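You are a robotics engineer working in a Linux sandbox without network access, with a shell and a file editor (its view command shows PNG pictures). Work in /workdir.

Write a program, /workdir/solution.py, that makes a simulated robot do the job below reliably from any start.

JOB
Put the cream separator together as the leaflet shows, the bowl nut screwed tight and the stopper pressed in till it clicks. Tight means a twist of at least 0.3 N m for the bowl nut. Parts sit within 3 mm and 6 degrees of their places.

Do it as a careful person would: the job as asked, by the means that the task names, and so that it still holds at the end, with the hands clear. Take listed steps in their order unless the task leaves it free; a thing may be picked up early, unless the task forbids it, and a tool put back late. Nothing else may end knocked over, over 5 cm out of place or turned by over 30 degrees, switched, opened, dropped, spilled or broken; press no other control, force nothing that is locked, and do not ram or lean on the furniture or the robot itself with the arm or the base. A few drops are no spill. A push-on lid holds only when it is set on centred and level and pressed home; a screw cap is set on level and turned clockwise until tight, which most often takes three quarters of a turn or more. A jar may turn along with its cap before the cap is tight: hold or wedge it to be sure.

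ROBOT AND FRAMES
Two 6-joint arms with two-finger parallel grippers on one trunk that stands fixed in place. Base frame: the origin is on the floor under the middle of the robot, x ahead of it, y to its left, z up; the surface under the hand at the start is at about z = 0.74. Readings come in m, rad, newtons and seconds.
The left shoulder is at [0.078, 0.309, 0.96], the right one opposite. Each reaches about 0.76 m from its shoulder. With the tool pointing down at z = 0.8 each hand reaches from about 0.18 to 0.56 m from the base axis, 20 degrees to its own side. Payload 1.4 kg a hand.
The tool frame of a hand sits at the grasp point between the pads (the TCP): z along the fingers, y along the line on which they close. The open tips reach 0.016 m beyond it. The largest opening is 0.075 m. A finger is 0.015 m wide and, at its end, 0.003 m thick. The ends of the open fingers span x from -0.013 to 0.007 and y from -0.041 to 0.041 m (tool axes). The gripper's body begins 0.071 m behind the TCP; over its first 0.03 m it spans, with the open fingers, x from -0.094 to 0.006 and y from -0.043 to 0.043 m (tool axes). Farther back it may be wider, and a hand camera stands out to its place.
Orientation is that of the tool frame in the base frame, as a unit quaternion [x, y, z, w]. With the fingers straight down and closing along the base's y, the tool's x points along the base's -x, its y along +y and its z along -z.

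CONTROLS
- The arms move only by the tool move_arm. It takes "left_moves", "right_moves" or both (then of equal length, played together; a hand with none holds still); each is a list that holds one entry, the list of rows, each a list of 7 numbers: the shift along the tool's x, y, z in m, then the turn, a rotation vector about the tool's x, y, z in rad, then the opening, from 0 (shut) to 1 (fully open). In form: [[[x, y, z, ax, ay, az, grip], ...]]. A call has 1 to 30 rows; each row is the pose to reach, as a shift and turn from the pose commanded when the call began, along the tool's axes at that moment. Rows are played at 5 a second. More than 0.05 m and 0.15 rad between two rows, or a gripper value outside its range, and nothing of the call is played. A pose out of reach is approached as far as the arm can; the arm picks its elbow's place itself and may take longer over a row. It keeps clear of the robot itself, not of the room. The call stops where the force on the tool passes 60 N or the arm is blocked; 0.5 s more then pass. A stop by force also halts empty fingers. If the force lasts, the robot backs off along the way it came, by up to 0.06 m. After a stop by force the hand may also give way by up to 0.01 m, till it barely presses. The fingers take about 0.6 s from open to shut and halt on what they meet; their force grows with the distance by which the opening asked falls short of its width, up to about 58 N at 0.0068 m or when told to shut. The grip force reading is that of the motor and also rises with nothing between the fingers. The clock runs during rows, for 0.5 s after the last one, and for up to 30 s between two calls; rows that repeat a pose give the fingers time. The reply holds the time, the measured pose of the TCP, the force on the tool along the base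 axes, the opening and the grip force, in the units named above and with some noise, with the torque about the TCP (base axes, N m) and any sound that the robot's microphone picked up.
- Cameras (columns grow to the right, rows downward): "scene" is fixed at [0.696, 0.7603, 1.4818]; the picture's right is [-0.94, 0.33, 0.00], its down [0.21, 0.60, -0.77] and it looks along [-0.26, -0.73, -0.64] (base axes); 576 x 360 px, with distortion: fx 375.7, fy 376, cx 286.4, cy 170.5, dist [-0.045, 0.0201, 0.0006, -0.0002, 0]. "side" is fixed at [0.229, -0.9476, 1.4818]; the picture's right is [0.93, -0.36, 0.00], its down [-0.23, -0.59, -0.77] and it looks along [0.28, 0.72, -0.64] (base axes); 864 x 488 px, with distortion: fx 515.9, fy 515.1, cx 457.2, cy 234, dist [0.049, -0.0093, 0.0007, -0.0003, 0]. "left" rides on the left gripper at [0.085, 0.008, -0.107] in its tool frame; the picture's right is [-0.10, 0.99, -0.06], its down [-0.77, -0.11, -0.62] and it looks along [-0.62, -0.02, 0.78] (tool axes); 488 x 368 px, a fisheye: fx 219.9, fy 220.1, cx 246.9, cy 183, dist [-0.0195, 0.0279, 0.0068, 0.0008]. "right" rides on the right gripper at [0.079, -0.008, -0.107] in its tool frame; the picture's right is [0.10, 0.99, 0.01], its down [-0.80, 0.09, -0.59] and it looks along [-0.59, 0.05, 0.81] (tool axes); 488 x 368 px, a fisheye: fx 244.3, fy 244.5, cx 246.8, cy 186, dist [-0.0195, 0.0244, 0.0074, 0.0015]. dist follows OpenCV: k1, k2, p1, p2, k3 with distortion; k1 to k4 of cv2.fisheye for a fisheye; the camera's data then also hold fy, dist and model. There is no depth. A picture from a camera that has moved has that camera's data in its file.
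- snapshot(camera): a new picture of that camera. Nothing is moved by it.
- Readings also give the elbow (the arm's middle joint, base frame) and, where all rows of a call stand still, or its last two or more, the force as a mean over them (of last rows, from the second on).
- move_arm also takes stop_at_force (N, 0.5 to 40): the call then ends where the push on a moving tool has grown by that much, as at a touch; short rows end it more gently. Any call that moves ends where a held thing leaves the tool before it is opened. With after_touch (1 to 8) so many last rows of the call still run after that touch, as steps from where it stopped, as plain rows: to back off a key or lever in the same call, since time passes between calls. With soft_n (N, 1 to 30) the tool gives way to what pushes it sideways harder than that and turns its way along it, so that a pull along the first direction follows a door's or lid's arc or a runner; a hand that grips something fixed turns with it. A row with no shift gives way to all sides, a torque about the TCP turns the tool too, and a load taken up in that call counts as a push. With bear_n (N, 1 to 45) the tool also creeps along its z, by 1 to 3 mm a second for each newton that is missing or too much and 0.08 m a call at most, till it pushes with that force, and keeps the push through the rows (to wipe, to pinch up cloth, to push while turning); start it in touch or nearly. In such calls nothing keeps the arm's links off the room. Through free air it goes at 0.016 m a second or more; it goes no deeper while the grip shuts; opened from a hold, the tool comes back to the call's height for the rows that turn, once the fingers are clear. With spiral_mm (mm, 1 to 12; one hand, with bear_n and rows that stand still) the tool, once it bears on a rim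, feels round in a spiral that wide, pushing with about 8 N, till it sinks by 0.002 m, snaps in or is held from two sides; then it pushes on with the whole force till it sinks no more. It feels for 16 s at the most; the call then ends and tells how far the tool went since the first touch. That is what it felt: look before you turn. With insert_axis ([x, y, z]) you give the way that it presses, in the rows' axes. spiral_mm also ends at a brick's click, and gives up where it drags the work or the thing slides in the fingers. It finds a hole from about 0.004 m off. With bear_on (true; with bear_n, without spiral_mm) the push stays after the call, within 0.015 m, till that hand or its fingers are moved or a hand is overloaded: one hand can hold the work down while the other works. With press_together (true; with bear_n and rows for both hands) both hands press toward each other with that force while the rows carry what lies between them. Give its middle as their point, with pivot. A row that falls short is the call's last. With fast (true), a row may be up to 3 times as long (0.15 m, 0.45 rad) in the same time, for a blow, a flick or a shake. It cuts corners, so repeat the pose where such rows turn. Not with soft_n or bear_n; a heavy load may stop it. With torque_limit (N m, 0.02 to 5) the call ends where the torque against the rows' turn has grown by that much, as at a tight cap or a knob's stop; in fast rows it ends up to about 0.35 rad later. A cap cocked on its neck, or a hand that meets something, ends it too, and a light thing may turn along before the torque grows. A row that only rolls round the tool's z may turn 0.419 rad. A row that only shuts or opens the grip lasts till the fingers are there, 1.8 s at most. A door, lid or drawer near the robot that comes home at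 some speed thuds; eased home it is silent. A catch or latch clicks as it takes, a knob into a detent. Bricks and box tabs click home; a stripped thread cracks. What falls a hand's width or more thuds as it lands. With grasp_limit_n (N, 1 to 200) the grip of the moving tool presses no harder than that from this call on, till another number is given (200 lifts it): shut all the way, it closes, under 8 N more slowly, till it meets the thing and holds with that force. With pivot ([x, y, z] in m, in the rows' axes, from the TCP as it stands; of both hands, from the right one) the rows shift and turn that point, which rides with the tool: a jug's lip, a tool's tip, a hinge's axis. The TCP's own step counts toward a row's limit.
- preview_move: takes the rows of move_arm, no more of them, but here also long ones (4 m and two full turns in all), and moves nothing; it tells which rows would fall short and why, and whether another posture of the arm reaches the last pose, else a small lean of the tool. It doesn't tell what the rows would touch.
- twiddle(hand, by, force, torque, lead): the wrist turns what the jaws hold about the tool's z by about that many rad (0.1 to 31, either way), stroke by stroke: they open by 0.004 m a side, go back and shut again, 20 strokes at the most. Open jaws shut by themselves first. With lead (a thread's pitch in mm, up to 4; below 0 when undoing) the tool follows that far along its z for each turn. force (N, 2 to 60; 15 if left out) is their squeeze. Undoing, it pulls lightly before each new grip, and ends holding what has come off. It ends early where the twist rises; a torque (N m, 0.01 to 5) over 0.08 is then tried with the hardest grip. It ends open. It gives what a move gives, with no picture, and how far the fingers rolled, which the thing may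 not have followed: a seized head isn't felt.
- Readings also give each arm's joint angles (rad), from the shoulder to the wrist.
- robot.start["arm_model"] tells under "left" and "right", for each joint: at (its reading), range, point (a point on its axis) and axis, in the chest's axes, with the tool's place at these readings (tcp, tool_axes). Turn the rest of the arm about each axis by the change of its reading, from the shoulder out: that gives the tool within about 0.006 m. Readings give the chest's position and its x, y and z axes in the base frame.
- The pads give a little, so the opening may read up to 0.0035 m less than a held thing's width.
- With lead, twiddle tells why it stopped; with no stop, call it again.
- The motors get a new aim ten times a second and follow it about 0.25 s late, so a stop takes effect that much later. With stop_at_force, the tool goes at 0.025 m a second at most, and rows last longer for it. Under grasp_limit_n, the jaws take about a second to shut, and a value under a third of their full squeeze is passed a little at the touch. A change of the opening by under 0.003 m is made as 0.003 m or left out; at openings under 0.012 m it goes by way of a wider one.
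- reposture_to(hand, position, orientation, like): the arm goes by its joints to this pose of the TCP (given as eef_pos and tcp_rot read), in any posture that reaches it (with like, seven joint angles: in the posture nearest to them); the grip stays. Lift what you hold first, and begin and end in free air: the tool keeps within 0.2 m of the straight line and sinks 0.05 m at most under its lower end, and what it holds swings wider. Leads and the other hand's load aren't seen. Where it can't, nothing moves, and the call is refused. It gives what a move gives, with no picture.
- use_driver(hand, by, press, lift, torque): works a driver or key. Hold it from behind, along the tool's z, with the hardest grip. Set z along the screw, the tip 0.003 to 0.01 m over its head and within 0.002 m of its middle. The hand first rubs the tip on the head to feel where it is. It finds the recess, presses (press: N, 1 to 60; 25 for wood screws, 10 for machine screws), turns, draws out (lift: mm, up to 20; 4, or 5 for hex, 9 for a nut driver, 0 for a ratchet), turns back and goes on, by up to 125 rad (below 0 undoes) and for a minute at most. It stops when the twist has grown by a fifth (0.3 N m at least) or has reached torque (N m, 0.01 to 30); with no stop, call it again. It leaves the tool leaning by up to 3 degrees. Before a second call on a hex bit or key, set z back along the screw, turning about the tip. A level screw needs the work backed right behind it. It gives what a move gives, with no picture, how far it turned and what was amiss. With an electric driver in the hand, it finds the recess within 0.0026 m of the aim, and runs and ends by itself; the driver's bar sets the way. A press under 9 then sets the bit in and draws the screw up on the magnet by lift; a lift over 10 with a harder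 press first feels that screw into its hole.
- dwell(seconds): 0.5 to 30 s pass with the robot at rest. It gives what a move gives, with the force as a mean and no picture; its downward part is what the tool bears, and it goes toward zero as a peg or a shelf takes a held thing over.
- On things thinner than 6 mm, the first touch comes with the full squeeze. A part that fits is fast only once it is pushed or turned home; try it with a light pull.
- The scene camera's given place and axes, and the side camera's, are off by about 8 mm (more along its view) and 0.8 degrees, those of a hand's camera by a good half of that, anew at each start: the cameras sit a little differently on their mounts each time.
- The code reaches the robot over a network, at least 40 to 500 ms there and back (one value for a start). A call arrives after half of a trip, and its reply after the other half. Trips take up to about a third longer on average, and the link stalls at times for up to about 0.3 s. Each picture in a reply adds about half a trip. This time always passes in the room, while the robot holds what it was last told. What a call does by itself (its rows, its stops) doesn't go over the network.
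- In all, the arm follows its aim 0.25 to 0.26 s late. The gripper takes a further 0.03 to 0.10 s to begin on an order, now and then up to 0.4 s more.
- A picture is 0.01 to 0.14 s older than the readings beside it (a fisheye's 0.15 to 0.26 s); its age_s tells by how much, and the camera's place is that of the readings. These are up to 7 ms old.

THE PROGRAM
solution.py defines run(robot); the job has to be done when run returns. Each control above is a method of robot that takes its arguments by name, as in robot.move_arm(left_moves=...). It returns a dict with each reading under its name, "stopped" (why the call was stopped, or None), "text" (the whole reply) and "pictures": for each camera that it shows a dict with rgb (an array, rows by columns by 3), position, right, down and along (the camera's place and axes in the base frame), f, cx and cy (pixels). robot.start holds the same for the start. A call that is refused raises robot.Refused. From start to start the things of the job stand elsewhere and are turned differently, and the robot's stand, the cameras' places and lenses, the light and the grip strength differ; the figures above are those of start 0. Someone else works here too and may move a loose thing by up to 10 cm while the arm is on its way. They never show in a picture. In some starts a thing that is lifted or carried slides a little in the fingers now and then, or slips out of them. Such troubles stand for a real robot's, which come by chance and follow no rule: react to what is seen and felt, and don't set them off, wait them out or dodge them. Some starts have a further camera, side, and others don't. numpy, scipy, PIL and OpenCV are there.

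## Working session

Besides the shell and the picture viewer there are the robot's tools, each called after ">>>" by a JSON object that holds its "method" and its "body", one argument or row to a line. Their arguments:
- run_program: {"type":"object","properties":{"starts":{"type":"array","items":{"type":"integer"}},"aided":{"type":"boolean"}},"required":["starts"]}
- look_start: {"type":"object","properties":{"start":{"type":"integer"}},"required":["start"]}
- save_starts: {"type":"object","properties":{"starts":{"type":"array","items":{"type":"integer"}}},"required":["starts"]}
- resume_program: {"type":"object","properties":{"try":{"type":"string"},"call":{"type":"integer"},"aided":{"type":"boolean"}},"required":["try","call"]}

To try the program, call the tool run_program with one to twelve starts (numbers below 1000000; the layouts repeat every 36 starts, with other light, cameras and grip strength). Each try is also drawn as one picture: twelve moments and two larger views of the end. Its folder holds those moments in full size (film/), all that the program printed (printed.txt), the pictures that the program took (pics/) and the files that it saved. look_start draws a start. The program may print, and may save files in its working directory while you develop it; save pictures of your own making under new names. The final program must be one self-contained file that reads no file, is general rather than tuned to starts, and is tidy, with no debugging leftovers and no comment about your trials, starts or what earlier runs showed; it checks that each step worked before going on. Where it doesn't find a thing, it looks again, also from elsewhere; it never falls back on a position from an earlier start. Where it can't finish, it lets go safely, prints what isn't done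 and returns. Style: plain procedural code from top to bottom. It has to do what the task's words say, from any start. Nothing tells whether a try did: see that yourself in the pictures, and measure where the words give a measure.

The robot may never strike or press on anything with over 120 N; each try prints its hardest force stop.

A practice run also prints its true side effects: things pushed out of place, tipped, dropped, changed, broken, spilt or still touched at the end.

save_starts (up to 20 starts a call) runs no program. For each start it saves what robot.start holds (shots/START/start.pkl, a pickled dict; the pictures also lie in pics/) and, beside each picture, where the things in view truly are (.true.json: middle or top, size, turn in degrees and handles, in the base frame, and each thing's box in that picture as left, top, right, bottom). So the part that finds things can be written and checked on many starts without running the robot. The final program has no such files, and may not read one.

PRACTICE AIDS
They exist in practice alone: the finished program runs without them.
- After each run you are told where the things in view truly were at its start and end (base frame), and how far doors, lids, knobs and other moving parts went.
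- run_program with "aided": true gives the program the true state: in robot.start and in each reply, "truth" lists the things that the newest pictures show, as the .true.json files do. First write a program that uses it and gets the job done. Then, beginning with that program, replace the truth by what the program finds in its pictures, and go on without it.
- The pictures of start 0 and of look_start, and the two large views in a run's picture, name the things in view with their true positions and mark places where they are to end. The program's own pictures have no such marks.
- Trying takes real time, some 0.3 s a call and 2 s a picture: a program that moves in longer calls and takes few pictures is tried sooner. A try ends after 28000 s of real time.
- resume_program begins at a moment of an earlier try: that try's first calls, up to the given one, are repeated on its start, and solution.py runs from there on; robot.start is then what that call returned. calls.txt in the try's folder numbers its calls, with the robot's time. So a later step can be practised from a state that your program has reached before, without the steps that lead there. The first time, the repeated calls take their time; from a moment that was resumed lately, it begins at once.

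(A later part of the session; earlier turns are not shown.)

```bash
cd /workdir/dev; cat src/d_find.py
```

```text
# ---------------------------------------------------------------- finding things

SURVEY = [(0.30, 0.25, 1.00, 0.1, 0.05), (0.30, 0.30, 0.98, -1.3, 0.0), (0.34, 0.00, 1.00, -0.1, 0.6),
          (0.40, 0.10, 1.04, -0.6, 0.5), (0.53, 0.10, 1.02, -0.3, 0.5), (0.47, 0.19, 1.00, -1.1, 0.4),
          (0.54, 0.34, 1.01, 0.0, 0.38), (0.36, 0.42, 1.00, 0.7, 0.15)]
CELL = 0.0025
GRID = np.dstack(np.meshgrid(np.arange(0.12, 0.96, CELL), np.arange(-0.8, 0.72, CELL)))
RINGS = {"spindle": [(34, 3), (27, 4.5), (8.5, 66)], "disc": [(29, 0.7), (14, 17), (8.5, 17)],
         "top disc": [(29, 1), (11.8, 30), (9.4, 30)], "hood": [(33.5, 23), (16, 53), (9.2, 53)],
         "nut": [(14.5, 10), (9, 12)], "milk spout": [(55, 43), (51.8, 43), (22.5, 48)],
         "cream spout": [(55, 30), (51.8, 30), (18, 25)], "float chamber": [(55, 46), (51.8, 46), (27, 22)],
         "float": [(24, 9), (24, 3), (7, 23)], "hopper": [(100, 81), (96.8, 81), (53.2, 10)],
         "stopper": [(11.8, 81), (11.8, 70), (10, 17)]}
BY_SIZE = ("hopper", "cream spout", "milk spout", "float chamber", "top disc", "disc", "stopper", "hood", "spindle",
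           "float", "nut")
YELLOW = ("top disc", "nut", "cream spout")
RACKED = {"disc": 26, "top disc": 26, "stopper": 24}


def recall(picture):
    """Sets the arms' readings to those of a picture."""
    for hand in SIDES:
        if (arms[hand]["q"] != picture["arms"][hand]["q"]).any():
            shake(hand, picture["arms"][hand]["q"])
        arms[hand].update(picture["arms"][hand])


def sight(picture, thing):
    """Updates a thing from a picture. Gives how well it matched, or None if it is out of sight."""
    seen = measure(picture, thing)
    if convincing(seen):
        believe(seen)
    return seen and seen["match"] * (seen["surprise"] < 30)


def from_above(picture, height):
    """The picture laid flat on a level plane, and how well it shows each spot of that plane."""
    recall(picture)
    camera = camera_pose(picture["hand"])
    plane = np.dstack([GRID, np.full(GRID.shape[:2], height)])
    pixels = project(picture, apply(inv(camera), plane))
    some = plane[2::4, 2::4]
    free = ~concealed(some.reshape(-1, 3), camera[:3, 3], arm_blocks("left") + arm_blocks("right") + TRUNK)
    free = cv2.resize(free.reshape(some.shape[:2]).astype(np.float32), GRID.shape[1::-1]) > 0.9
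    quality = np.minimum(1, 4 * (0.3 / norm(plane - camera[:3, 3])) ** 4) * free * in_view(picture, pixels)
    return sample(picture["image"], pixels), quality.astype(np.float32), camera[:3, 3]


def peaks(score, count, apart):
    score, found = score.copy(), []
    for _ in range(count):
        found.append(GRID[np.unravel_index(score.argmax(), score.shape)])
        score[norm(GRID - found[-1]) < apart] = -np.inf
    return found


def ring_votes(views, kind, lift):
    """For each spot of the table, how well the circles of a thing that stood there would show."""
    votes, weights, scale = 0, 0.7, known["x"][SCALE]
    for (field, quality, eye), (radius, height) in itertools.product(views, RINGS[kind]):
        grown = 1 / (1 - (lift + height) * MM * scale / (eye[2] - known["x"][TABLE]))
        size = radius * MM * scale * grown / CELL
        x, y = np.meshgrid(*[np.arange(-int(size) - 3, int(size) + 4)] * 2)
        ring, angle = np.exp(-(np.hypot(x, y) - size) ** 2), 2 * np.arctan2(y, x)
        ring /= ring.sum()
        vote = cv2.filter2D(field[0], -1, ring * np.cos(angle)) + cv2.filter2D(field[1], -1, ring * np.sin(angle))
        cells = (eye[:2] + (GRID - eye[:2]) * grown - GRID[0, 0]) / CELL
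        votes = votes + sample(vote, cells)
        weights = weights + sample(cv2.blur(quality, (int(2 * size),) * 2), cells)
    return votes / weights


def pipe_heading(pictures, kind, spot):
    """The turn of a spout at which its pipe shows best."""
    angles, score = np.arange(0, 2 * np.pi, 0.03), 0
    sides = np.array([(0, y, z) for y in (-7, 7) for z in range(8, 72, 6)]) * MM
    poses = scaled(frame(*spot, rz=angles), known["x"][SCALE]) @ SHAPES[kind]["solids"][1]["place"]
    for picture in pictures:
        recall(picture)
        camera = camera_pose(picture["hand"])
        pixels, ahead = (project(picture, apply(inv(camera) @ poses, sides + [0, 0, k])) for k in (0, MM))
        hidden = concealed(apply(poses, sides).reshape(-1, 3), camera[:3, 3], arm_blocks(picture["hand"]))
        aligned = (sample(picture["blurred"][1.0], pixels) * edge_weights((ahead - pixels)[..., ::-1] * [1, -1])).sum(2)
        aligned *= in_view(picture, pixels) & ~hidden.reshape(aligned.shape)
        score = score + aligned.reshape(len(angles), 2, -1).mean(2).min(1)
    return angles[np.argmax(score)]


def radius_of(kind):
    return SHAPES[kind]["solids"][0]["profile"][:, 0].max() * known["x"][SCALE]


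def height_of(kind):
    return SHAPES[kind]["solids"][0]["profile"][:, 1].max() * known["x"][SCALE]


def snapshot_of_knowledge():
    return known["x"].copy(), known["P"].copy(), [dict(thing) for thing in things], list(things)


def restore(saved):
    known["x"], known["P"], things[:] = saved[0].copy(), saved[1].copy(), saved[3]
    for thing, copy in zip(things, saved[2]):
        thing.update(copy)


def overall(matches):
    matches = [match for match in matches if match is not None]
    return sum(matches) / (len(matches) + 0.5)


def warmth(picture, thing):
    """How yellow the visible points of a thing look: near 0.8 for brass, 0.3 for steel, below 0 for blue."""
    r, z = SHAPES[thing["kind"]]["solids"][0]["profile"].T
    ring = np.c_[r[1:] + r[:-1], 0 * r[1:], z[1:] + z[:-1]] / 2 * size_of(thing)
    points = apply(pose_of(thing) @ frame(rz=np.arange(12) * np.pi / 6), ring).reshape(-1, 3)
    camera = camera_pose(picture["hand"])
    pixels = project(picture, apply(inv(camera), points))
    red, _, blue = sample(picture["rgb"], pixels[None])[0].T + 5.0
    return (1 - blue / red)[in_view(picture, pixels) & ~concealed(points, camera[:3, 3], screens_for(thing))]


def try_out(kind, pose, pictures, sigma):
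    """Adds a thing at about this pose and follows it through the pictures; gives how well shape and colour match."""
    thing, matches, colours = add_thing(kind, "table", pose, sigma), [], []
    for picture in pictures:
        recall(picture)
        matches.append(sight(picture, thing))
        if kind != "stopper":
            colours.extend(warmth(picture, thing))
    wrong = (np.median(colours) - 0.55) * (-1 if kind in YELLOW else 1) if colours else -1
    return overall(matches) * np.interp(wrong, [-0.05, 0.1], [1, 0.5])


def keep_best(kind, tries, sigma, count):
    """Tries each pose in its pictures and keeps up to count things that match."""
    trials, before = [], snapshot_of_knowledge()
    for pose, pictures in tries:
        trials.append((try_out(kind, pose, pictures, sigma), pose_of(things[-1]), pictures))
        restore(before)
    trials.sort(key=lambda trial: -trial[0])
    say(kind, [(round(float(t[0]), 2), *t[1][:2, 3].round(2).tolist()) for t in trials[count - 1:count + 2]])
    for score, pose, pictures in trials:
        taken = any(t["kind"] == kind and norm(pose_of(t)[:2, 3] - pose[:2, 3]) < 0.03 for t in things)
        if count and score > 0.25 and not taken:
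            try_out(kind, pose, pictures, sigma)
            count -= 1


def find(kind, pictures, views, lifts):
    """Looks for the missing parts of a kind, standing upright at one of these heights over the table."""
    tries = []
    for lift in lifts:
        votes = ring_votes(views, kind, lift)
        for other in things:
            if SHAPES[other["kind"]]["solids"] and not (other["kind"] == "peg" and lift == RACKED.get(kind)):
                votes[norm(GRID - pose_of(other)[:2, 3]) < 0.8 * (radius_of(other["kind"]) + radius_of(kind))] = -1
        for spot in peaks(votes, 12 if "disc" in kind else 7, radius_of(kind)):
            cell = tuple(np.round((spot - GRID[0, 0]) / CELL).astype(int)[::-1])
            rank = [-cv2.blur(view[1], (15, 15))[cell] / np.hypot(norm(view[2][:2] - spot), 0.14) for view in views]
            best = [pictures[k] for k in np.argsort(rank)[:5]]
            spot = (*spot, known["x"][TABLE] + mm(lift))
            tries.append((frame(*spot, rz=pipe_heading(best, kind, spot) if "spout" in kind else 0.0), best))
    keep_best(kind, tries, STANDING, missing(kind))


def lock_on_base(pictures):
    """First calibration of an arm: finds the red base in one picture and follows it through the others."""
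    trials, before = [], snapshot_of_knowledge()
    for first in range(len(pictures)):
        ordered = pictures[first:] + pictures[:first]
        if not named("base"):
            flat, quality, _ = from_above(ordered[0], known["x"][TABLE] + 0.09)
            red = np.clip((flat[..., 0] - flat[..., 1]) / flat[..., 0] - 0.1, 0, 0.12) * (quality > 0.2)
            spot = peaks(cv2.GaussianBlur(red, (0, 0), 0.03 / CELL), 1, 0)[0]
            add_thing("base", "table", frame(*spot, known["x"][TABLE]), STANDING * [5, 5, 1, 1, 1, 1])
        score = 0
        for picture in ordered:
            recall(picture)
            score += sight(picture, named("base")) or 0
        trials.append((score, snapshot_of_knowledge()))
        restore(before)
    say('base', [round(float(t[0]), 2) for t in trials])
    score, best = max(trials, key=lambda trial: trial[0])
    restore(best)
    return score > 0.8


def flatten(pictures):
    views = []
    for picture in pictures:
        flat, quality, eye = from_above(picture, known["x"][TABLE])
        views.append((edge_field(flat).transpose(2, 0, 1)[:2] * quality, quality, eye))
    return views


def review(pictures):
    """Runs the filter afresh over the pictures, looking for each thing where it is now thought to be."""
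    known["P"] = np.diag(np.r_[0.05, 0.008, ARM_SIGMA, ARM_SIGMA, np.zeros(len(known["x"]) - 66)] ** 2)
    for thing in things:
        known["P"][thing["at"], thing["at"]] = STANDING ** 2
    lasting = np.r_[ARM["left"][:26], ARM["right"][:26]]
    pull = known["x"][lasting] / known["P"][lasting, lasting]
    for picture in pictures[::2]:
        recall(picture)
        fingers = add_thing("fingers", picture["hand"], hand_pose(picture["hand"]), np.zeros(6))
        sight(picture, fingers)
        forget(fingers)
        known["x"], known["P"] = known["x"][:-6], known["P"][:-6, :-6]
    for picture in pictures:
        recall(picture)
        take_in(picture)
    known["x"] -= known["P"][:, lasting] @ pull


def take_in(picture, reach=0.5):
    """Updates all things near the camera, those that look largest first."""
    eye = camera_pose(picture["hand"])[:3, 3]
    near = [(norm(pose_of(t)[:3, 3] - eye), t) for t in things if t["kind"] in RINGS or t["kind"] == "base"]
    for distance, thing in sorted(near, key=lambda pair: pair[0] / radius_of(pair[1]["kind"])):
        thing["match"] = sight(picture, thing) if distance < reach else None


def edge_votes(pictures, poses, points, tangents, blur):
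    """For each pose, how well these outline points lie on edges in the pictures."""
    score = np.zeros(len(poses))
    for picture, first in itertools.product(pictures, range(0, len(poses), 4000)):
        recall(picture)
        relative = np.float32(inv(camera_pose(picture["hand"])) @ poses[first:first + 4000])
        pixels, ahead = (project(picture, apply(relative, np.float32(points + k * tangents))) for k in (0, MM))
        aligned = sample(picture["blurred"][blur], pixels) * edge_weights((ahead - pixels)[..., ::-1] * [1, -1])
        score[first:first + 4000] += (aligned.sum(2) * in_view(picture, pixels)).mean(1)
    return score


def find_leaflet(pictures):
    """The leaflet's stand leans behind the parts; the arms have to keep off it."""
    rng = np.random.default_rng(0)
    tries = rng.uniform([0.5, -0.5, -0.3, 0.92], [0.95, 0.5, 0.3, 1.08], (30000, 4))
    for blur in (4.0, 4.0, 2.0):
        poses = frame(*tries.T[:2], known["x"][TABLE], rz=tries[:, 2])
        poses[:, :3, :3] *= tries[:, 3, None, None]
        best = tries[np.argsort(-edge_votes(pictures, poses, *outline("leaflet", np.zeros(3), 0.06), blur))[:20]]
        tries = rng.normal(best, [0.005, 0.008, 0.02, 0.02], (100, 20, 4)).reshape(-1, 4)
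    x, y, turn, size = best[0]
    add_thing("leaflet", "table", frame(x, y, known["x"][TABLE], rz=turn), STANDING)["size"] = size


def place_rack():
    """The rack is the board under the pegs that hold the discs and the stopper."""
    spots = np.float32([pose_of(thing)[:2, 3] for thing in things if thing["kind"] in RACKED])
    if len(spots) >= 6:
        middle, sides, angle = cv2.minAreaRect(spots)
        turn = (angle + 90 * (sides[0] > sides[1])) * DEG
        add_thing("rack", "table", frame(*middle, known["x"][TABLE], rz=turn), STANDING)


def look_round():
    """Pictures of the whole table by both hands; each round takes them from other places."""
    rng, pictures = np.random.default_rng(known["rounds"]), []
    scatter = np.array([0.03, 0.04, 0.02, 0.3, 0.1]) * min(known["rounds"], 1)
    known["rounds"] += 1
    for hand, side in SIDES.items():
        park(OTHER[hand])
        for x, y, z, yaw, pitch in SURVEY + rng.uniform(-scatter, scatter, (len(SURVEY), 5)):
            steps = np.arange(3)
            poses = frame(x, side * y, z + 0.03 * steps[:, None]) @ attitude(side * yaw, pitch + 0.15 * steps)
            q = joints_for(hand, poses.reshape(-1, 4, 4))
            q = q[(leeway(q) > 0) & (room(hand, q) > 0.035)]
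            path = route(hand, q[0]) if len(q) else None
            if path is not None:
                play(hand, paced(path), OPEN)
                pictures.append(photograph(hand))
    return pictures


def calibrate(pictures):
    """Finds the base and the large parts, and with them the errors of both arms."""
    things.clear()
    known["x"] = np.r_[1, 0.74, np.zeros(64)]
    review(pictures)
    for hand in SIDES:
        own = [picture for picture in pictures if picture["hand"] == hand]
        own.sort(key=lambda picture: abs(hand_pose(hand, picture["arms"][hand]["q"])[1, 3]))
        if not lock_on_base(own[:4]):
            things.clear()
            return
    views = flatten(pictures)
    for kind in BY_SIZE[:4]:
        find(kind, pictures, views, [0])
    for _ in range(2):
        review(pictures)


def missing(kind):
    loose = [thing for thing in things if thing["kind"] == kind and not thing["home"]]
    return ORDER.count(kind) - known["done"].count(kind) - len(loose)


def drop_stale(pictures):
    """Forgets the loose parts that are no longer where they were."""
    loose = [(thing, []) for thing in things if thing["parent"] == "table" and thing["kind"] in ORDER]
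    for picture in pictures:
        recall(picture)
        doubt_place(picture["hand"], 0.001)
        take_in(picture)
        for thing, matches in loose:
            matches.append(thing["match"])
    for thing, matches in loose:
        if overall(matches) < 0.22 and any(match is not None for match in matches):
            forget(thing)


def survey():
    """Looks over the table and finds the parts that are not accounted for."""
    pictures, fresh = look_round(), not known["done"] and len(things) < 12
    if fresh:
        calibrate(pictures)
    else:
        drop_stale(pictures)
    if named("base"):
        views = flatten(pictures)
        for kind in filter(missing, BY_SIZE):
            find(kind, pictures, views, [RACKED.get(kind, 0)])
        if not named("leaflet"):
            find_leaflet(pictures)
        if not named("rack"):
            place_rack()
        if fresh:
            review(pictures)
            known["area"] = cv2.convexHull(np.float32([pose_of(thing)[:2, 3] for thing in things]))
        for kind in filter(missing, BY_SIZE):
            find(kind, pictures, views, {0, 10, RACKED.get(kind, 0)})
    recall(pictures[-1])
```

```bash
cd /workdir/dev; cat src/e_handle.py
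```

```text
# ---------------------------------------------------------------- choosing grips and views

# Ways to hold each part: offset from its axis, height of the fingertips, width there, and room left for the approach.
GRIPS = {"spindle": [(0, 36, 17.6, 24)], "disc": [(0, -7, 58, 20)], "top disc": [(0, 19, 23.6, 24)],
         "hood": [(0, 43.5, 32, 24)], "nut": [(0, 3, 29, 24)], "float": [(0, 11, 14, 18)],
         "milk spout": [(53.4, 30, 3.2, 7), (-53.4, 30, 3.2, 7)],
         "cream spout": [(53.4, 18, 3.2, 10), (-53.4, 18, 3.2, 10)],
         "float chamber": [(53.4, 27, 3.2, 18), (-53.4, 27, 3.2, 18)],
         "hopper": [(0, 12, 24.4, 22), (98.4, 54, 3.2, 20), (-98.4, 54, 3.2, 20)],
         "stopper": [(0, 64, 23.6, 24)]}
# Where each part sits: the part that centres it, the height of its foot over that one's foot, the height over
# its seat at which it meets its guide, and for a spout the turn of its pipe against the base.
SEATS = {"spindle": ("base", 98.3, 9, None), "disc": ("spindle", 6.4, 46, None),
         "top disc": ("spindle", 5.6, 47, None), "hood": ("spindle", 4.8, 21, None),
         "nut": ("spindle", 58, 10, None), "milk spout": ("base", 98, 7, 110 * DEG),
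         "cream spout": ("milk spout", 36.2, 7, -110 * DEG), "float chamber": ("cream spout", 23.8, 7, None),
         "float": ("float chamber", 19, 4, None), "hopper": ("float chamber", 40, 7, None),
         "stopper": ("hopper", 9.5, 15, None)}
DISC_PITCH = 3.0
SCREWED = ("spindle", "nut")
PITCHES = np.arange(-5, 71, 5) * DEG
TURNS = np.arange(0, 360, 7.5) * DEG


def mm(length):
    """A length on the separator, at its present size."""
    return length * MM * known["x"][SCALE]


def resting(thing):
    """A thing's pose, taken as upright unless it clearly leans."""
    pose = pose_of(thing)
    return pose if lean(pose) > 0.06 else frame(*pose[:3, 3], rz=heading(pose))


def stack():
    return [thing for thing in things if "base" in (thing["kind"], thing["parent"])]


def piled(kind):
    """How far the discs that are on already raise a part's seat."""
    return mm(DISC_PITCH) * known["done"].count("disc") * ("disc" in kind)


def seat_of(kind):
    support, height, _, turn = SEATS[kind]
    below, base = pose_of(named(support)), pose_of(named("base"))
    middle = 0.7 * below[:2, 3] + 0.3 * base[:2, 3]
    return frame(*middle, below[2, 3] + mm(height) + piled(kind), rz=heading(base) + (turn or 0))


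def entry_height(kind):
    return mm(SEATS[kind][2]) - piled(kind)


def clear_height(thing):
    """Height over its seat at which a part is clear of the separator."""
    tops = [pose_of(t)[2, 3] + height_of(t["kind"]) for t in stack() if t is not thing]
    return max(max(tops) - seat_of(thing["kind"])[2, 3], entry_height(thing["kind"])) + 0.014


def grip_pose(grip, pitch, turn):
    """The tool in the part's frame, with the middle of the fingertips' pads on the place that they hold."""
    drop = 0.0065 * np.cos(pitch) + 0.008 * np.sin(abs(pitch))
    pad = frame(rz=turn) @ frame(y=mm(grip[0]), z=mm(grip[1]) + drop) @ attitude(0, pitch)
    return pad @ frame(0.001, 0, -0.0095)


def opening(grip):
    return min(OPEN, mm(grip[2]) + grip[3] * MM)


def approach_height(kind, grip):
    """From how far over its grip the hand comes down on a part."""
    top = mm(25) if kind == "hopper" and not grip[0] else height_of(kind)
    return top - mm(grip[1]) + 0.018


def ease(hand, tools, width, close_by, rise):
    """How easily a hand takes each tool pose, and that much higher: 1 is with ease, 0 or less not at all.

    The fingers may come near the table and the things in close_by.
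    """
    flat = tools.reshape(-1, 4, 4)
    both = np.stack([flat, frame(z=rise) @ flat])
    q = joints_for(hand, both)
    result = np.minimum(leeway(q).min(0) / 0.25 - 0.1, 1)
    able = result > 0
    if able.any():
        blocks = hand_blocks(hand, width)
        body, fingers = (apply(both[:, able], cloud_of_blocks(part)) for part in (blocks[:4], blocks[4:]))
        far = bodies(t for t in things if t["parent"] not in SIDES and not any(t is c for c in close_by)) + TRUNK
        clear = np.minimum(distances(body, far + bodies(close_by)), distances(fingers, far, table=False)).min(0)
        result[able] = np.minimum(result[able], (clear - 0.003) / 0.014)
    result = np.where(result > 0, result * (1 - 0.12 * norm(q[0, :, 4:])), result)
    return result.reshape(tools.shape[:-2])


def fit_of_hand(hand, kind, grip):
    """For each pitch, how well the hand keeps off the part itself and off the chamber that a float goes into."""
    blocks = hand_blocks(hand, opening(grip))
    walls = [(SHAPES[kind]["solids"][0], scaled(np.eye(4), known["x"][SCALE]))]
    if kind == "float":
        walls.append((SHAPES["float chamber"]["solids"][0], scaled(frame(z=-mm(SEATS[kind][1])), known["x"][SCALE])))
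    points = apply(grip_pose(grip, PITCHES, 0), cloud_of_blocks(blocks[:4] + blocks[8:]))
    return np.clip((distances(points, walls, table=False) - 0.003) / 0.01, 0, 1)


def grip_ease(hand, kind, pose, close_by, rise):
    """The ease of every grip, pitch and turn for a part at a pose."""
    table = []
    for grip in GRIPS[kind]:
        tools = pose @ grip_pose(grip, PITCHES[:, None], TURNS)
        worth = fit_of_hand(hand, kind, grip) * (1 - 0.4 * abs(PITCHES - 15 * DEG)) * (1 - 0.006 * abs(grip[0]))
        off_pipe = abs(wrap(TURNS + np.sign(grip[0]) * np.pi / 2)) > 0.7 * ("spout" in kind) - 0.01
        reach = ease(hand, tools, opening(grip), close_by, max(rise, approach_height(kind, grip)))
        table.append(np.maximum(reach, 0) * worth[:, None] * off_pipe)
    return np.array(table)


def seat_ease(hand, thing):
    """The ease of the grips at a part's seat; one that is turned there needs room for a stroke."""
    there = grip_ease(hand, thing["kind"], seat_of(thing["kind"]), stack() + [thing], clear_height(thing))
    if thing["kind"] in SCREWED:
        return np.minimum.accumulate([np.roll(there, k, 2) for k in range(14)])[4:].mean(0)
    return there


def easiest(kind, start, here, there):
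    """The easiest way between two places: its ease, the hand, the grip, the hold, and the part's turn on the way.

    A spout that cannot be turned far enough in one go is put down as near to its right turn as can be.
    """
    options, spins = [], wrap(TURNS - TURNS[:, None])
    for hand in SIDES:
        both = 1 / (1 / (here[hand][..., None] + 1e-9) + 1 / (there[hand][:, :, None] + 1e-9))
        if "spout" in kind:
            both *= np.where(abs(spins) < 0.01, 1, 0.5 * np.exp(-abs(spins)))
        both *= max(0.1, 1 - 0.9 * norm(start[:2, 3] - SHOULDER[hand][:2, 3]))
        g, p, t, u = np.unravel_index(both.argmax(), both.shape)
        grip = GRIPS[kind][g]
        options.append((both[g, p, t, u], hand, grip, grip_pose(grip, PITCHES[p], TURNS[t]), spins[t, u]))
    return max(options, key=lambda option: option[0])


def free_spots(thing):
    """Some places on the table, among those of the parts, where a thing can stand."""
    rng = np.random.default_rng(len(known["x"]))
    x, y, turn = rng.uniform([0.2, -0.45, -np.pi], [0.6, 0.45, np.pi], (600, 3)).T
    spots = frame(x, y, known["x"][TABLE], rz=turn)
    spots = spots[[cv2.pointPolygonTest(known["area"], spot, False) > 0 for spot in zip(x, y)]]
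    others = bodies(t for t in things if t is not thing)
    clear = distances(apply(scaled(spots, size_of(thing)), cloud_of(thing["kind"])), others, table=False)
    return spots[clear > 0.018][:16]


def choose(thing):
    """How to take a part: hand, grip, hold and turn, and a spot on the table if it has to stop over there."""
    kind, start = thing["kind"], resting(thing)
    beside = stack() if thing["parent"] == "base" else [t for t in things if t is thing or t["kind"] == "rack"]
    here = {hand: grip_ease(hand, kind, start, beside, 0) for hand in SIDES}
    there = {hand: seat_ease(hand, thing) for hand in SIDES}
    best, *way = *easiest(kind, start, here, there), None
    for spot in free_spots(thing) if best < 0.025 else []:
        stop = {hand: grip_ease(hand, kind, spot, [thing], 0.035) for hand in SIDES}
        first, second = easiest(kind, start, here, stop), easiest(kind, spot, stop, there)
        worth = 1 / (1 / first[0] + 3 / second[0])
        if worth > best:
            best, way = worth, [*first[1:], spot]
    say('choose', kind, round(best, 3), way[0], way[1][0], round((np.pi - lean(way[2])) / DEG), round(way[3] / DEG), way[4] is not None and way[4][:2, 3] * 1e3)
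    if best < 0.001:
        raise Trouble("neither hand can take the %s" % kind)
    return way


def look(hand):
    picture = photograph(hand)
    take_in(picture)
    say('  look', hand, [(t['kind'][:7], round(float(t['match']), 2)) for t in things if t.get('match') is not None and (t['match'] < .2 or t['parent'] != 'table')])
    return picture


def view(hand, points, without=(), elevation=0.6):
    """Takes a free hand's camera to where it sees these points well, unless it does so already."""
    rng, middle, count = np.random.default_rng(0), points.mean(0), 1500
    ray = unit(np.c_[-rng.uniform(0.0, 0.45, count), rng.uniform(-0.35, 0.35, count), np.ones(count)])
    offset = mount(hand)[:3, 3] + ray * rng.uniform(0.16, 0.34, (count, 1))
    turned = attitude(rng.uniform(-2, 2, count), rng.uniform(-0.1, 1.4, count))
    q = joints_for(hand, frame(*middle) @ turned @ frame(*-offset.T))
    q = np.vstack([arms[hand]["q"], q[leeway(q) > 0.05][:300]])
    cameras = hand_pose(hand, q) @ mount(hand)
    towards, other = cameras[:, :3, 3] - middle, unit(camera_pose(OTHER[hand])[:2, 3] - middle[:2])
    merit = -4 * norm(towards) - 1.5 * abs(np.arcsin(unit(towards)[:, 2]) - elevation) - 0.15 * abs(q[:, 4])
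    merit -= 0.6 * abs(unit(towards[:, :2]) @ other) * bool(held_by(OTHER[hand]))
    merit[0] += 0.25
    merit[room(hand, q) < np.r_[0.03, np.full(len(q) - 1, 0.045)]] = -np.inf
    screens = surroundings(hand, without)
    own, picture = hand_blocks(hand, arms[hand]["width"]), known["robot"].start["pictures"][hand]
    best = np.argsort(-merit)[:25]
    for k in best:
        fingers = [(b, hand_pose(hand, q[k]) @ place) for b, place in own]
        shown = in_view(picture, project(picture, apply(inv(cameras[k]), points)))
        merit[k] += 2 * np.mean(shown & ~concealed(points, cameras[k, :3, 3], screens + fingers))
    best = best[merit[best].argmax()]
    if best and np.isfinite(merit[best]):
        path = route(hand, q[best])
        if path is not None:
            play(hand, paced(path))


def view_thing(hand, thing, elevation=0.6):
    points = apply(scaled(pose_of(thing), size_of(thing)), cloud_of(thing["kind"]))
    view(hand, points[::len(points) // 30 + 1], [thing], elevation)
```

```bash
cd /workdir/dev; cat src/f_fit.py; cat tlog.py x13.py build.sh s.sh
```

```text
# ---------------------------------------------------------------- picking and placing

IN_HAND = np.array([0.0015, 0.0005, 0.0015, 0.025, 0.05, 0.025])
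JUST_PUT = np.array([0.0015, 0.0015, 0.003, 0.03, 0.03, 0.03])
SEATED = np.array([0.0005, 0.0005, 0.0008, 0.003, 0.003, 0.02])


def go(hand, pose, width=None):
    goal = joints_for(hand, pose)
    if leeway(goal) < -0.012:
        raise Trouble("a pose is out of reach")
    if room(hand, goal[None], arm_blocks(OTHER[hand]), table=False)[0] < 0.03:
        park(OTHER[hand])
    travel(hand, goal, width)


def rise(hand, height, speed=0.25):
    """Takes the tool straight up, as far as the arm reaches."""
    poses = frame(z=np.linspace(0, height, 25)) @ hand_pose(hand)
    reached = np.r_[leeway(joints_for(hand, poses[1:])) > -0.01, False].argmin()
    if reached:
        glide(hand, poses[reached], speed)


def gripping(hand, grip):
    return max(mm(grip[2]) - 0.0045, 0.0003) < arms[hand]["width"] < mm(grip[2]) + 0.0015


def close_on(thing, hand, grip):
    """Shuts the fingers and checks by their width that they have the part."""
    set_fingers(hand, 0)
    say(' shut', arms[hand]["width"], round(mm(grip[2]), 4))
    if not gripping(hand, grip):
        set_fingers(hand, opening(grip))
        raise Trouble("the fingers missed the %s" % thing["kind"])


def take_hold(thing, hand, grip, hold):
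    kind = thing["kind"]
    above = frame(z=approach_height(kind, grip))
    go(hand, above @ resting(thing) @ hold, opening(grip))
    doubt_place(hand, 0.003)
    look(hand)
    say('pick', kind, hand, thing["match"], untwist(inv(above @ resting(thing) @ hold) @ hand_pose(hand)) * 1e3)
    if (thing["match"] or 0) < 0.25 and not thing["home"]:
        forget(thing)
        raise Trouble("the %s is not where it was" % kind)
    settle(hand, above @ resting(thing) @ hold, 0.2 * grip[3] * MM)
    glide(hand, resting(thing) @ hold, 0.2)
    look(hand)
    say(' down', thing["match"], untwist(inv(resting(thing) @ hold) @ hand_pose(hand)) * 1e3)
    settle(hand, resting(thing) @ hold, 0.0018)
    close_on(thing, hand, grip)
    if kind in RACKED and pose_of(thing)[2, 3] - known["x"][TABLE] > 0.018 and thing["parent"] == "table":
        add_thing("peg", "table", frame(*pose_of(thing)[:2, 3], known["x"][TABLE]), STANDING)
    tool = hand_pose(hand)
    aside = (inv(tool) @ pose_of(thing) @ hold)[1, 3]
    attach(thing, hand, tool @ frame(y=-aside) @ inv(tool) @ pose_of(thing), np.zeros(6))
    loosen(thing, IN_HAND)
    thing.update(grip=grip, hold=hold)


def check_hold(thing):
    """Sees how a part lies in the fingers, since it may have slid."""
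    hand = thing["parent"]
    if not gripping(hand, thing["grip"]):
        raise Trouble("the %s has slipped" % thing["kind"])
    loosen(thing, IN_HAND)
    look(hand)
    say(' hold', thing["match"], untwist(inv(hand_pose(hand)) @ pose_of(thing) @ thing["hold"]) * 1e3, arms[hand]["width"], true_of(thing))


def bringing(thing, pose):
    """The tool's pose that has the held thing at this pose."""
    return pose @ frame(rz=thing["spin"]) @ inv(pose_of(thing)) @ hand_pose(thing["parent"])


def over_seat(thing, height):
    return bringing(thing, seat_of(thing["kind"]) @ frame(z=height))


def off_seat(thing):
    """A thing's shift from its seat, its lean and its turn."""
    pose = inv(seat_of(thing["kind"])) @ pose_of(thing)
    return np.r_[pose[:3, 3], lean(pose), heading(pose)]


def in_guide(thing):
    off = off_seat(thing)
    return norm(off[:2]) < 0.005 and off[2] < entry_height(thing["kind"]) - 0.0005 and off[3] < 0.15


def line_up(thing):
    """Brings a held part to just over its guide, checked by both hands' cameras."""
    hand, entry = thing["parent"], entry_height(thing["kind"])
    go(hand, over_seat(thing, clear_height(thing)))
    check_hold(thing)
    tell('above', thing)
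    settle(hand, over_seat(thing, clear_height(thing)), 0.004)
    glide(hand, over_seat(thing, entry + 0.008), 0.3)
    view_thing(OTHER[hand], thing)
    look(OTHER[hand])
    tell('other', thing)
    settle(hand, over_seat(thing, entry + 0.003), 0.001)
    tell('entry', thing)


def sink(thing, height):
    """Lowers a part to this height over its seat without leaning on it; tells whether it got there."""
    for beyond in (0.0005, 0.0035):
        r = glide(thing["parent"], over_seat(thing, height - beyond), 0.12, touching=True)
        tell('lowered', thing, r)
        if off_seat(thing)[2] < height + 0.002:
            break
    return off_seat(thing)[2] < height + 0.0025


def lower(thing, height):
    """Lets a part down its guide, feeling round if it catches on the way."""
    hand, angle = thing["parent"], np.linspace(0, 3 * np.pi, 49)
    for radius in (0.002, 0.004, 0.006, 0.009):
        if sink(thing, height):
            return
        say('WIGGLE', radius)
        reach = radius * np.minimum(1, np.minimum(angle, angle[::-1]) / 1.5)
        glide(hand, over_seat(thing, max(off_seat(thing)[2] - 0.003, height)), force=2.0)
        sweep(hand, frame(reach * np.cos(angle), reach * np.sin(angle)) @ aimed_pose(hand), 0.07, force=2.0)
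    if not sink(thing, height + 0.0015):
        raise Trouble("the %s does not go down" % thing["kind"])


def let_go(thing, parent, pose):
    """Takes the strain off the arm, opens the fingers and draws them up; the part is left at about this pose."""
    hand = thing["parent"]
    if arms[hand]["touching"]:
        glide(hand, hand_pose(hand), touching=True)
    set_fingers(hand, opening(thing["grip"]))
    attach(thing, parent, pose, JUST_PUT if parent == "base" else STANDING)
    for other in stack():
        known["P"][other["at"][5], other["at"][5]] += 0.04 ** 2 * ("spout" in other["kind"])
    rise(hand, approach_height(thing["kind"], thing["grip"]))
    look(hand)
    thing["best"] = thing["match"] or 0
    look(OTHER[hand])
    thing["best"] = max(thing["best"], thing["match"] or 0)
    tell('released %.2f' % thing["best"], thing)


def leave_on_seat(thing):
    off = off_seat(thing)
    height = 0 if thing["kind"] in ("disc", "float", "stopper") else off[2]
    let_go(thing, "base", seat_of(thing["kind"]) @ frame(z=height, rz=off[4]))


def set_down(thing, spot):
    hand = thing["parent"]
    go(hand, bringing(thing, spot @ frame(z=0.03)))
    check_hold(thing)
    glide(hand, bringing(thing, spot @ frame(z=-0.003)), 0.15, touching=True)
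    let_go(thing, "table", frame(*pose_of(thing)[:2, 3], known["x"][TABLE], rz=heading(pose_of(thing))))


# ---------------------------------------------------------------- turning and pressing

TIGHT = 0.55


def about(thing, angle):
    """A turn about the upright through a thing."""
    foot = frame(*pose_of(thing)[:3, 3])
    return foot @ frame(rz=angle) @ inv(foot)


def free_turn(hand, thing, way):
    """How far the hand can turn about a thing on the separator: anticlockwise if way is 1, clockwise if -1."""
    angles = way * np.arange(0, 181, 2.5) * DEG
    easy = ease(hand, about(thing, angles) @ hand_pose(hand), 0.05, stack(), 0.004)
    reached = np.minimum.accumulate(easy) > min(easy[0], 0.05) - 0.01
    return way * np.max(abs(angles) * (reached & (easy >= min(0.15, 0.6 * easy[reached].max()))))


def grip_anew(thing):
    """Opens the fingers round a part that stands on the separator, turns back and grips it again."""
    hand, height = thing["parent"], off_seat(thing)[2]
    set_fingers(hand, opening(thing["grip"]))
    attach(thing, "base", seat_of(thing["kind"]) @ frame(z=height, rz=off_seat(thing)[4]), SEATED * 2)
    back = free_turn(hand, thing, 1)
    sweep(hand, about(thing, np.linspace(0, back, 33)) @ aimed_pose(hand), 1.1)
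    thing["rest"] = thing["rest"] @ frame(rz=back)
    look(hand)
    settle(hand, resting(thing) @ thing["hold"], 0.0015)
    tell('anew', thing)
    close_on(thing, hand, thing["grip"])
    attach(thing, hand, pose_of(thing), np.zeros(6))
    loosen(thing, IN_HAND / 3)
    thing["spin"] = off_seat(thing)[4]


def stroke(thing, angle, speed, torque):
    """Turns a held part on its seat under a light push; tells whether the twist reached this torque."""
    hand = thing["parent"]
    if not arms[hand]["force"]:
        glide(hand, over_seat(thing, off_seat(thing)[2] - 0.001), force=2.5)
    poses = about(thing, np.linspace(0, angle, 33)) @ aimed_pose(hand)
    reply = sweep(hand, poses, speed, force=2.5, torque_limit=torque)
    thing["spin"] = off_seat(thing)[4]
    tell('stroke %.0f' % (angle / DEG), thing, reply)
    return bool(reply["stopped"])


def turn_onto_shaft(spindle):
    """Turns the spindle until its socket drops onto the motor's square shaft."""
    lower(spindle, entry_height("spindle"))
    for _ in range(16):
        if off_seat(spindle)[2] < 0.0045:
            break
        angle = free_turn(spindle["parent"], spindle, -1)
        if angle > -5 * DEG:
            grip_anew(spindle)
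        else:
            stroke(spindle, max(angle, -12 * DEG), 0.3, 0.25)
    lower(spindle, 0)


def pull_tight(nut):
    """Winds up the wrist against the nut in small steps; gives the twist that the nut bears."""
    hand, twists = nut["parent"], [0, 0]
    while min(twists[-2:]) < TIGHT and len(twists) < 12:
        reply = sweep(hand, about(nut, np.linspace(0, -0.025, 5)) @ aimed_pose(hand), 0.2, touching=True)
        twists.append(reply[hand + "_torque"][2])
    say('  twists', twists[2:], reply[hand + "_finger_force"])
    return min(twists[-2:])


def screw_tight(nut):
    for _ in range(70):
        angle = free_turn(nut["parent"], nut, -1)
        if stroke(nut, angle, 0.5 if off_seat(nut)[2] < 0.003 else 1.1, 0.3):
            if free_turn(nut["parent"], nut, -1) > -0.25:
                grip_anew(nut)
            if pull_tight(nut) > 0.7 * TIGHT:
                if off_seat(nut)[2] < 0.0035:
                    nut["fast"] = True
                    return
                say('COCKED')
                stroke(nut, free_turn(nut["parent"], nut, 1), 0.5, 1.0)
        grip_anew(nut)
    raise Trouble("the nut does not get tight")


def best_hold(thing, grip, holds, push):
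    """The hand and the hold for working on a part of the separator, pushing down with up to this force."""
    options, tools = [], resting(thing) @ holds
    for hand in SIDES:
        q = joints_for(hand, tools)
        merit = ease(hand, tools, opening(grip), stack(), approach_height(thing["kind"], grip))
        merit = np.minimum(merit, leeway(q + push * give(q)) / 0.2 + 0.3).clip(0, 0.5)
        merit *= np.exp(-abs(q[:, 4]) - 0.6 * abs(lean(tools) - 155 * DEG))
        options.append((merit.max(), hand, holds[merit.argmax()]))
    merit, hand, hold = max(options, key=lambda option: option[0])
    say('best hold', thing["kind"], merit, hand, 180 - lean(hold) / DEG)
    if merit <= 0:
        raise Trouble("neither hand can work on the %s" % thing["kind"])
    return hand, grip, hold


def press_home(stopper):
    """Grips the stopper's knob and pushes it straight down, each time harder, until it clicks."""
    grip = GRIPS["stopper"][0]
    take_hold(stopper, *best_hold(stopper, grip, grip_pose(grip, PITCHES[:, None], TURNS).reshape(-1, 4, 4), 50))
    hand = stopper["parent"]
    play(hand, [arms[hand]["aim"]] * 5, force=14.0)
    for peak in range(19, 56, 5):
        ramp = np.arange(14, peak + 1, 5)
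        reply = play(hand, [arms[hand]["q"]] * (2 * len(ramp) + 1), force=np.r_[ramp, peak, ramp[::-1]])
        tell('press %d w %.4f' % (peak, arms[hand]["width"]), stopper, reply)
        stopper["fast"] = stopper.get("fast") or "snap" in reply["text"] or "click" in reply["text"]
        if (stopper["fast"] and not known.get('probe')) or off_seat(stopper)[2] < -0.025:
            break
    play(hand, [arms[hand]["q"]] * 3, force=6.0)
    play(hand, [arms[hand]["q"]] * 3, touching=True)
    tell('relaxed', stopper)
    leave_on_seat(stopper)


def straighten(spout):
    """Turns a spout that has been dragged round back to its place, by its pipe."""
    reach, _, height = SHAPES[spout["kind"]]["solids"][1]["place"][:3] @ [0, 0, 0.06, 1] / MM
    grip = (0, height - 10, 14, 20)
    take_hold(spout, *best_hold(spout, grip, frame(mm(reach)) @ grip_pose(grip, PITCHES, np.pi), 0))
    hand = spout["parent"]
    sweep(hand, about(spout, np.linspace(0, -off_seat(spout)[4], 9)) @ aimed_pose(hand), 0.1, touching=True)
    leave_on_seat(spout)
    pin(spout)


# ---------------------------------------------------------------- the job

def pin(thing):
    off = off_seat(thing)
    attach(thing, "base", seat_of(thing["kind"]) @ frame(*off[:2] / 3, off[2], rz=off[4]), SEATED)


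def fit(thing):
    """Takes a part to its seat, or to a spot on the table from which it can be taken there."""
    kind, spot = thing["kind"], None
    entered = thing["parent"] == "base" and kind in ("nut", "stopper") and in_guide(thing)
    if kind == "stopper" and entered:
        return press_home(thing)
    if thing["parent"] not in SIDES:
        hand, grip, hold, thing["spin"], spot = choose(thing)
        height = clear_height(thing) if thing["parent"] == "base" else 0.035
        take_hold(thing, hand, grip, hold)
        if not entered:
            rise(hand, height)
            check_hold(thing)
    if entered:
        thing["spin"] = off_seat(thing)[4]
    elif spot is not None:
        return set_down(thing, spot)
    else:
        line_up(thing)
    if kind == "spindle":
        turn_onto_shaft(thing)
    elif kind == "nut":
        if not entered:
            lower(thing, entry_height("nut"))
        screw_tight(thing)
    elif kind == "float":
        settle(thing["parent"], over_seat(thing, 0.0025), 0.0007)
        tell('hover', thing)
    else:
        lower(thing, {"disc": 0.014, "stopper": 0.007}.get(kind, 0))
    return leave_on_seat(thing)


def inspect(thing):
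    """Looks again, with both hands, for a part that should be on the separator."""
    attach(thing, "base", seat_of(thing["kind"]) @ frame(z=0.002, rz=thing["spin"]), JUST_PUT * [3, 3, 2, 3, 3, 4])
    thing["best"] = 0
    for hand in SIDES:
        view_thing(hand, thing)
        look(hand)
        thing["best"] = max(thing["best"], thing["match"] or 0)
    tell('INSPECTED %.2f' % thing["best"], thing)


def is_home(thing):
    kind = thing["kind"]
    if thing["parent"] != "base":
        return False
    if thing["best"] < 0.3:
        inspect(thing)
    if thing["best"] < 0.3:
        forget(thing)
        raise Trouble("the %s is not on the separator" % kind)
    off = abs(off_seat(thing))
    placed = norm(off[:2]) < (0.0017 if kind == "float" else 0.0028) and off[2] < 0.003 and off[3] < 4 * DEG
    turned = "spout" not in kind or off[4] < 3 * DEG
    return placed and turned and (kind not in ("nut", "stopper") or thing.get("fast"))


def next_part(kind):
    """The part of this kind that is to go on next; if none is known, the table is searched."""
    for searches_left in (3, 2, 1, 0):
        loose = [thing for thing in things if thing["kind"] == kind and not thing["home"]]
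        if loose:
            return max(loose, key=lambda thing: (thing["parent"] != "table", pose_of(thing)[0, 3]))
        if searches_left:
            survey()
    return None


def back_off():
    """After a step has failed, gets both hands clear and sees whether a held part is still there."""
    for hand in SIDES:
        thing = held_by(hand)
        if thing or arms[hand]["touching"]:
            play(hand, [arms[hand]["q"]] * 4, touching=True)
        if thing and not gripping(hand, thing["grip"]):
            say('LOST', thing["kind"], pose_of(thing)[:3, 3] * 1e3, arms[hand]["width"])
            set_fingers(hand, opening(thing["grip"]))
            if norm(off_seat(thing)[:2]) < 0.03:
                attach(thing, "base", seat_of(thing["kind"]), JUST_PUT)
                thing["best"] = 0
            else:
                forget(thing)
            rise(hand, 0.04)
        elif thing and thing["kind"] in ("nut", "stopper") and in_guide(thing) or thing and thing["home"]:
            leave_on_seat(thing)
        elif thing and norm(off_seat(thing)[:2]) < 0.03:
            rise(hand, max(clear_height(thing) - off_seat(thing)[2], 0.002))
        elif room(hand, arms[hand]["q"][None])[0] < 0.02:
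            rise(hand, 0.04)


def install(kind):
    """Gets a part of this kind into its place, trying again where a step fails; tells whether it is there."""
    for _ in range(10):
        try:
            thing = next_part(kind)
            if thing is None:
                print("The %s is nowhere to be seen." % kind)
                return False
            if is_home(thing):
                for covered in [t for t in stack() if t["kind"] == "disc" and t["home"]]:
                    forget(covered)
                pin(thing)
                thing["home"] = True
                known["done"].append(kind)
                say('HOME', kind)
                return True
            fit(thing)
        except (Trouble, known["robot"].Refused) as trouble:
            say('TROUBLE', trouble)
            print("Trying the %s again: %s." % (kind, trouble))
            back_off()
            if missing(kind):
                survey()
    return False


def assemble():
    for hand in SIDES:
        if hand_pose(hand)[2, 3] < 0.99:
            rise(hand, 0.99 - hand_pose(hand)[2, 3], 1.0)
    while known["rounds"] < 3 and any(map(missing, ORDER)):
        survey()
    for kind in ORDER:
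        if not install(kind):
            return
        for spout in [thing for name in ("milk spout", "cream spout") for thing in stack() if thing["kind"] == name]:
            if abs(off_seat(spout)[4]) > 3.5 * DEG:
                straighten(spout)


def run(robot):
    begin(robot)
    try:
        assemble()
    except (Trouble, robot.Refused) as trouble:
        print("Stopping: %s." % trouble)
    for hand in [*SIDES] * 2:
        park(hand)
    left = ORDER[len(known["done"]):]
    print("Not done: " + ", ".join(left) if left else "The separator is put together.")


import pickle, time, traceback, copy
np.set_printoptions(precision=4,suppress=True,linewidth=200)
LOG=[]; OUT=[]
def say(*a): OUT.append('%d '%len(LOG)+' '.join(str(x) for x in a))
class Wrap:
    def __init__(s,r): s.r=r; s.start=r.start; s.Refused=r.Refused; LOG.append(('start',{},r.start,None))
    def __getattr__(s,n):
        def f(**k):
            st=copy.deepcopy((known['x'],arms,things))
            r=getattr(s.r,n)(**k); q=dict(r); q['pictures']={c:{a:b for a,b in p.items() if a!='rgb'} for c,p in r.get('pictures',{}).items()}
            LOG.append((n,k,q,st)); return r
        return f
def logged(main):
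    def run(robot):
        t=time.time()
        try: main(Wrap(robot))
        except Exception: say(traceback.format_exc()); print(traceback.format_exc()[-150:])
        say('real',time.time()-t,'cpu',time.process_time())
        pickle.dump(LOG,open('log.pkl','wb')); open('out.txt','w').write('\n'.join(OUT)+'\n')
    return run
def checkpoint(name):
    pickle.dump(({k:v for k,v in known.items() if k!='robot'},arms,things,{h:dict(p) for h,p in known['robot'].start['pictures'].items() if h in SIDES}),open('state_%s.pkl'%name.replace(' ','_'),'wb')); say('CHECKPOINT',name,'call',len(LOG)-1)
def resume(robot,f):
    k,a,t,p=pickle.load(open(f,'rb')); known.update(k,robot=robot); arms.update(a); things[:]=t; robot.start=dict(robot.start,pictures=p)
def lasttruth(name):
    for e in LOG[::-1]:
        if e[0]=='snapshot': return [(t['centre'],t['foot_top_z'][0],t['yaw'],t['tilt']) for t in e[2].get('truth',[]) if name in t['name'] and (name!='cone' or t['centre'][2]>.8)]
TN={'spindle':'spindle','disc':'cone','top disc':'brass','hood':'hood','nut':'nut','milk spout':'white','cream spout':'yellow','float chamber':'chamber','float':'blue','hopper':'hopper','stopper':'stopper'}
def true_thing(t):
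    for e in LOG[::-1]:
        if e[0]=='snapshot' and t['kind'] in TN:
            T=[x for x in e[2].get('truth',[]) if TN[t['kind']] in x['name']]
            if T: return min(T,key=lambda x:norm(np.array(x['centre'])-pose_of(t)[:3,3]-[0,0,height_of(t['kind'])/2]))
def true_of(t):
    x=true_thing(t)
    if not x: return ''
    c=np.array(x['centre'][:2])-('spout' in t['kind'])*mm(36.6)*np.array([np.cos(x['yaw']*DEG),np.sin(x['yaw']*DEG)])
    return 'T(%.0f %.0f %.0f yaw %.0f tilt %.0f)'%(*c*1e3,x['foot_top_z'][0]*1e3,x['yaw'],x['tilt'])
def tell(what,t,r=None):
    o=off_seat(t); h=t['parent']; e=''
    if r and h in SIDES: e='F%s M%s %s %s'%(r[h+'_contact_force'],r[h+'_torque'],'',' '.join(l[:60] for l in r['text'].split('\n') if not l.startswith(('left','right','chest','clock'))))
    say(' ',what,'%.1f %.1f %.1f lean %.1f turn %.1f'%(*o[:3]*1e3,*o[3:]/DEG),true_of(t) if LOG[-1][0]=='snapshot' else '',e)
np.set_printoptions(precision=1)
known['probe']=True
run=logged(run)
#!/bin/bash
# build.sh [tail files]
cd /workdir/dev; cat src/[a-z]_*.py "$@" > /workdir/solution.py; python -m py_compile /workdir/solution.py && wc -l /workdir/solution.py
for d in ../runs/$1_start*; do echo "== $d home $(grep -c HOME $d/out.txt) wiggles $(grep -c WIGGLE $d/out.txt) $(tail -1 $d/out.txt | cut -c1-16)"; grep "TROUBLE\|LOST\|INSPECTED\|COCKED\|Error\|twists\|heard\|best hold.*spout" $d/out.txt | cut -c1-150 | head -${2:-12}; grep -v "^Trying" $d/printed.txt | tail -2; done
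```

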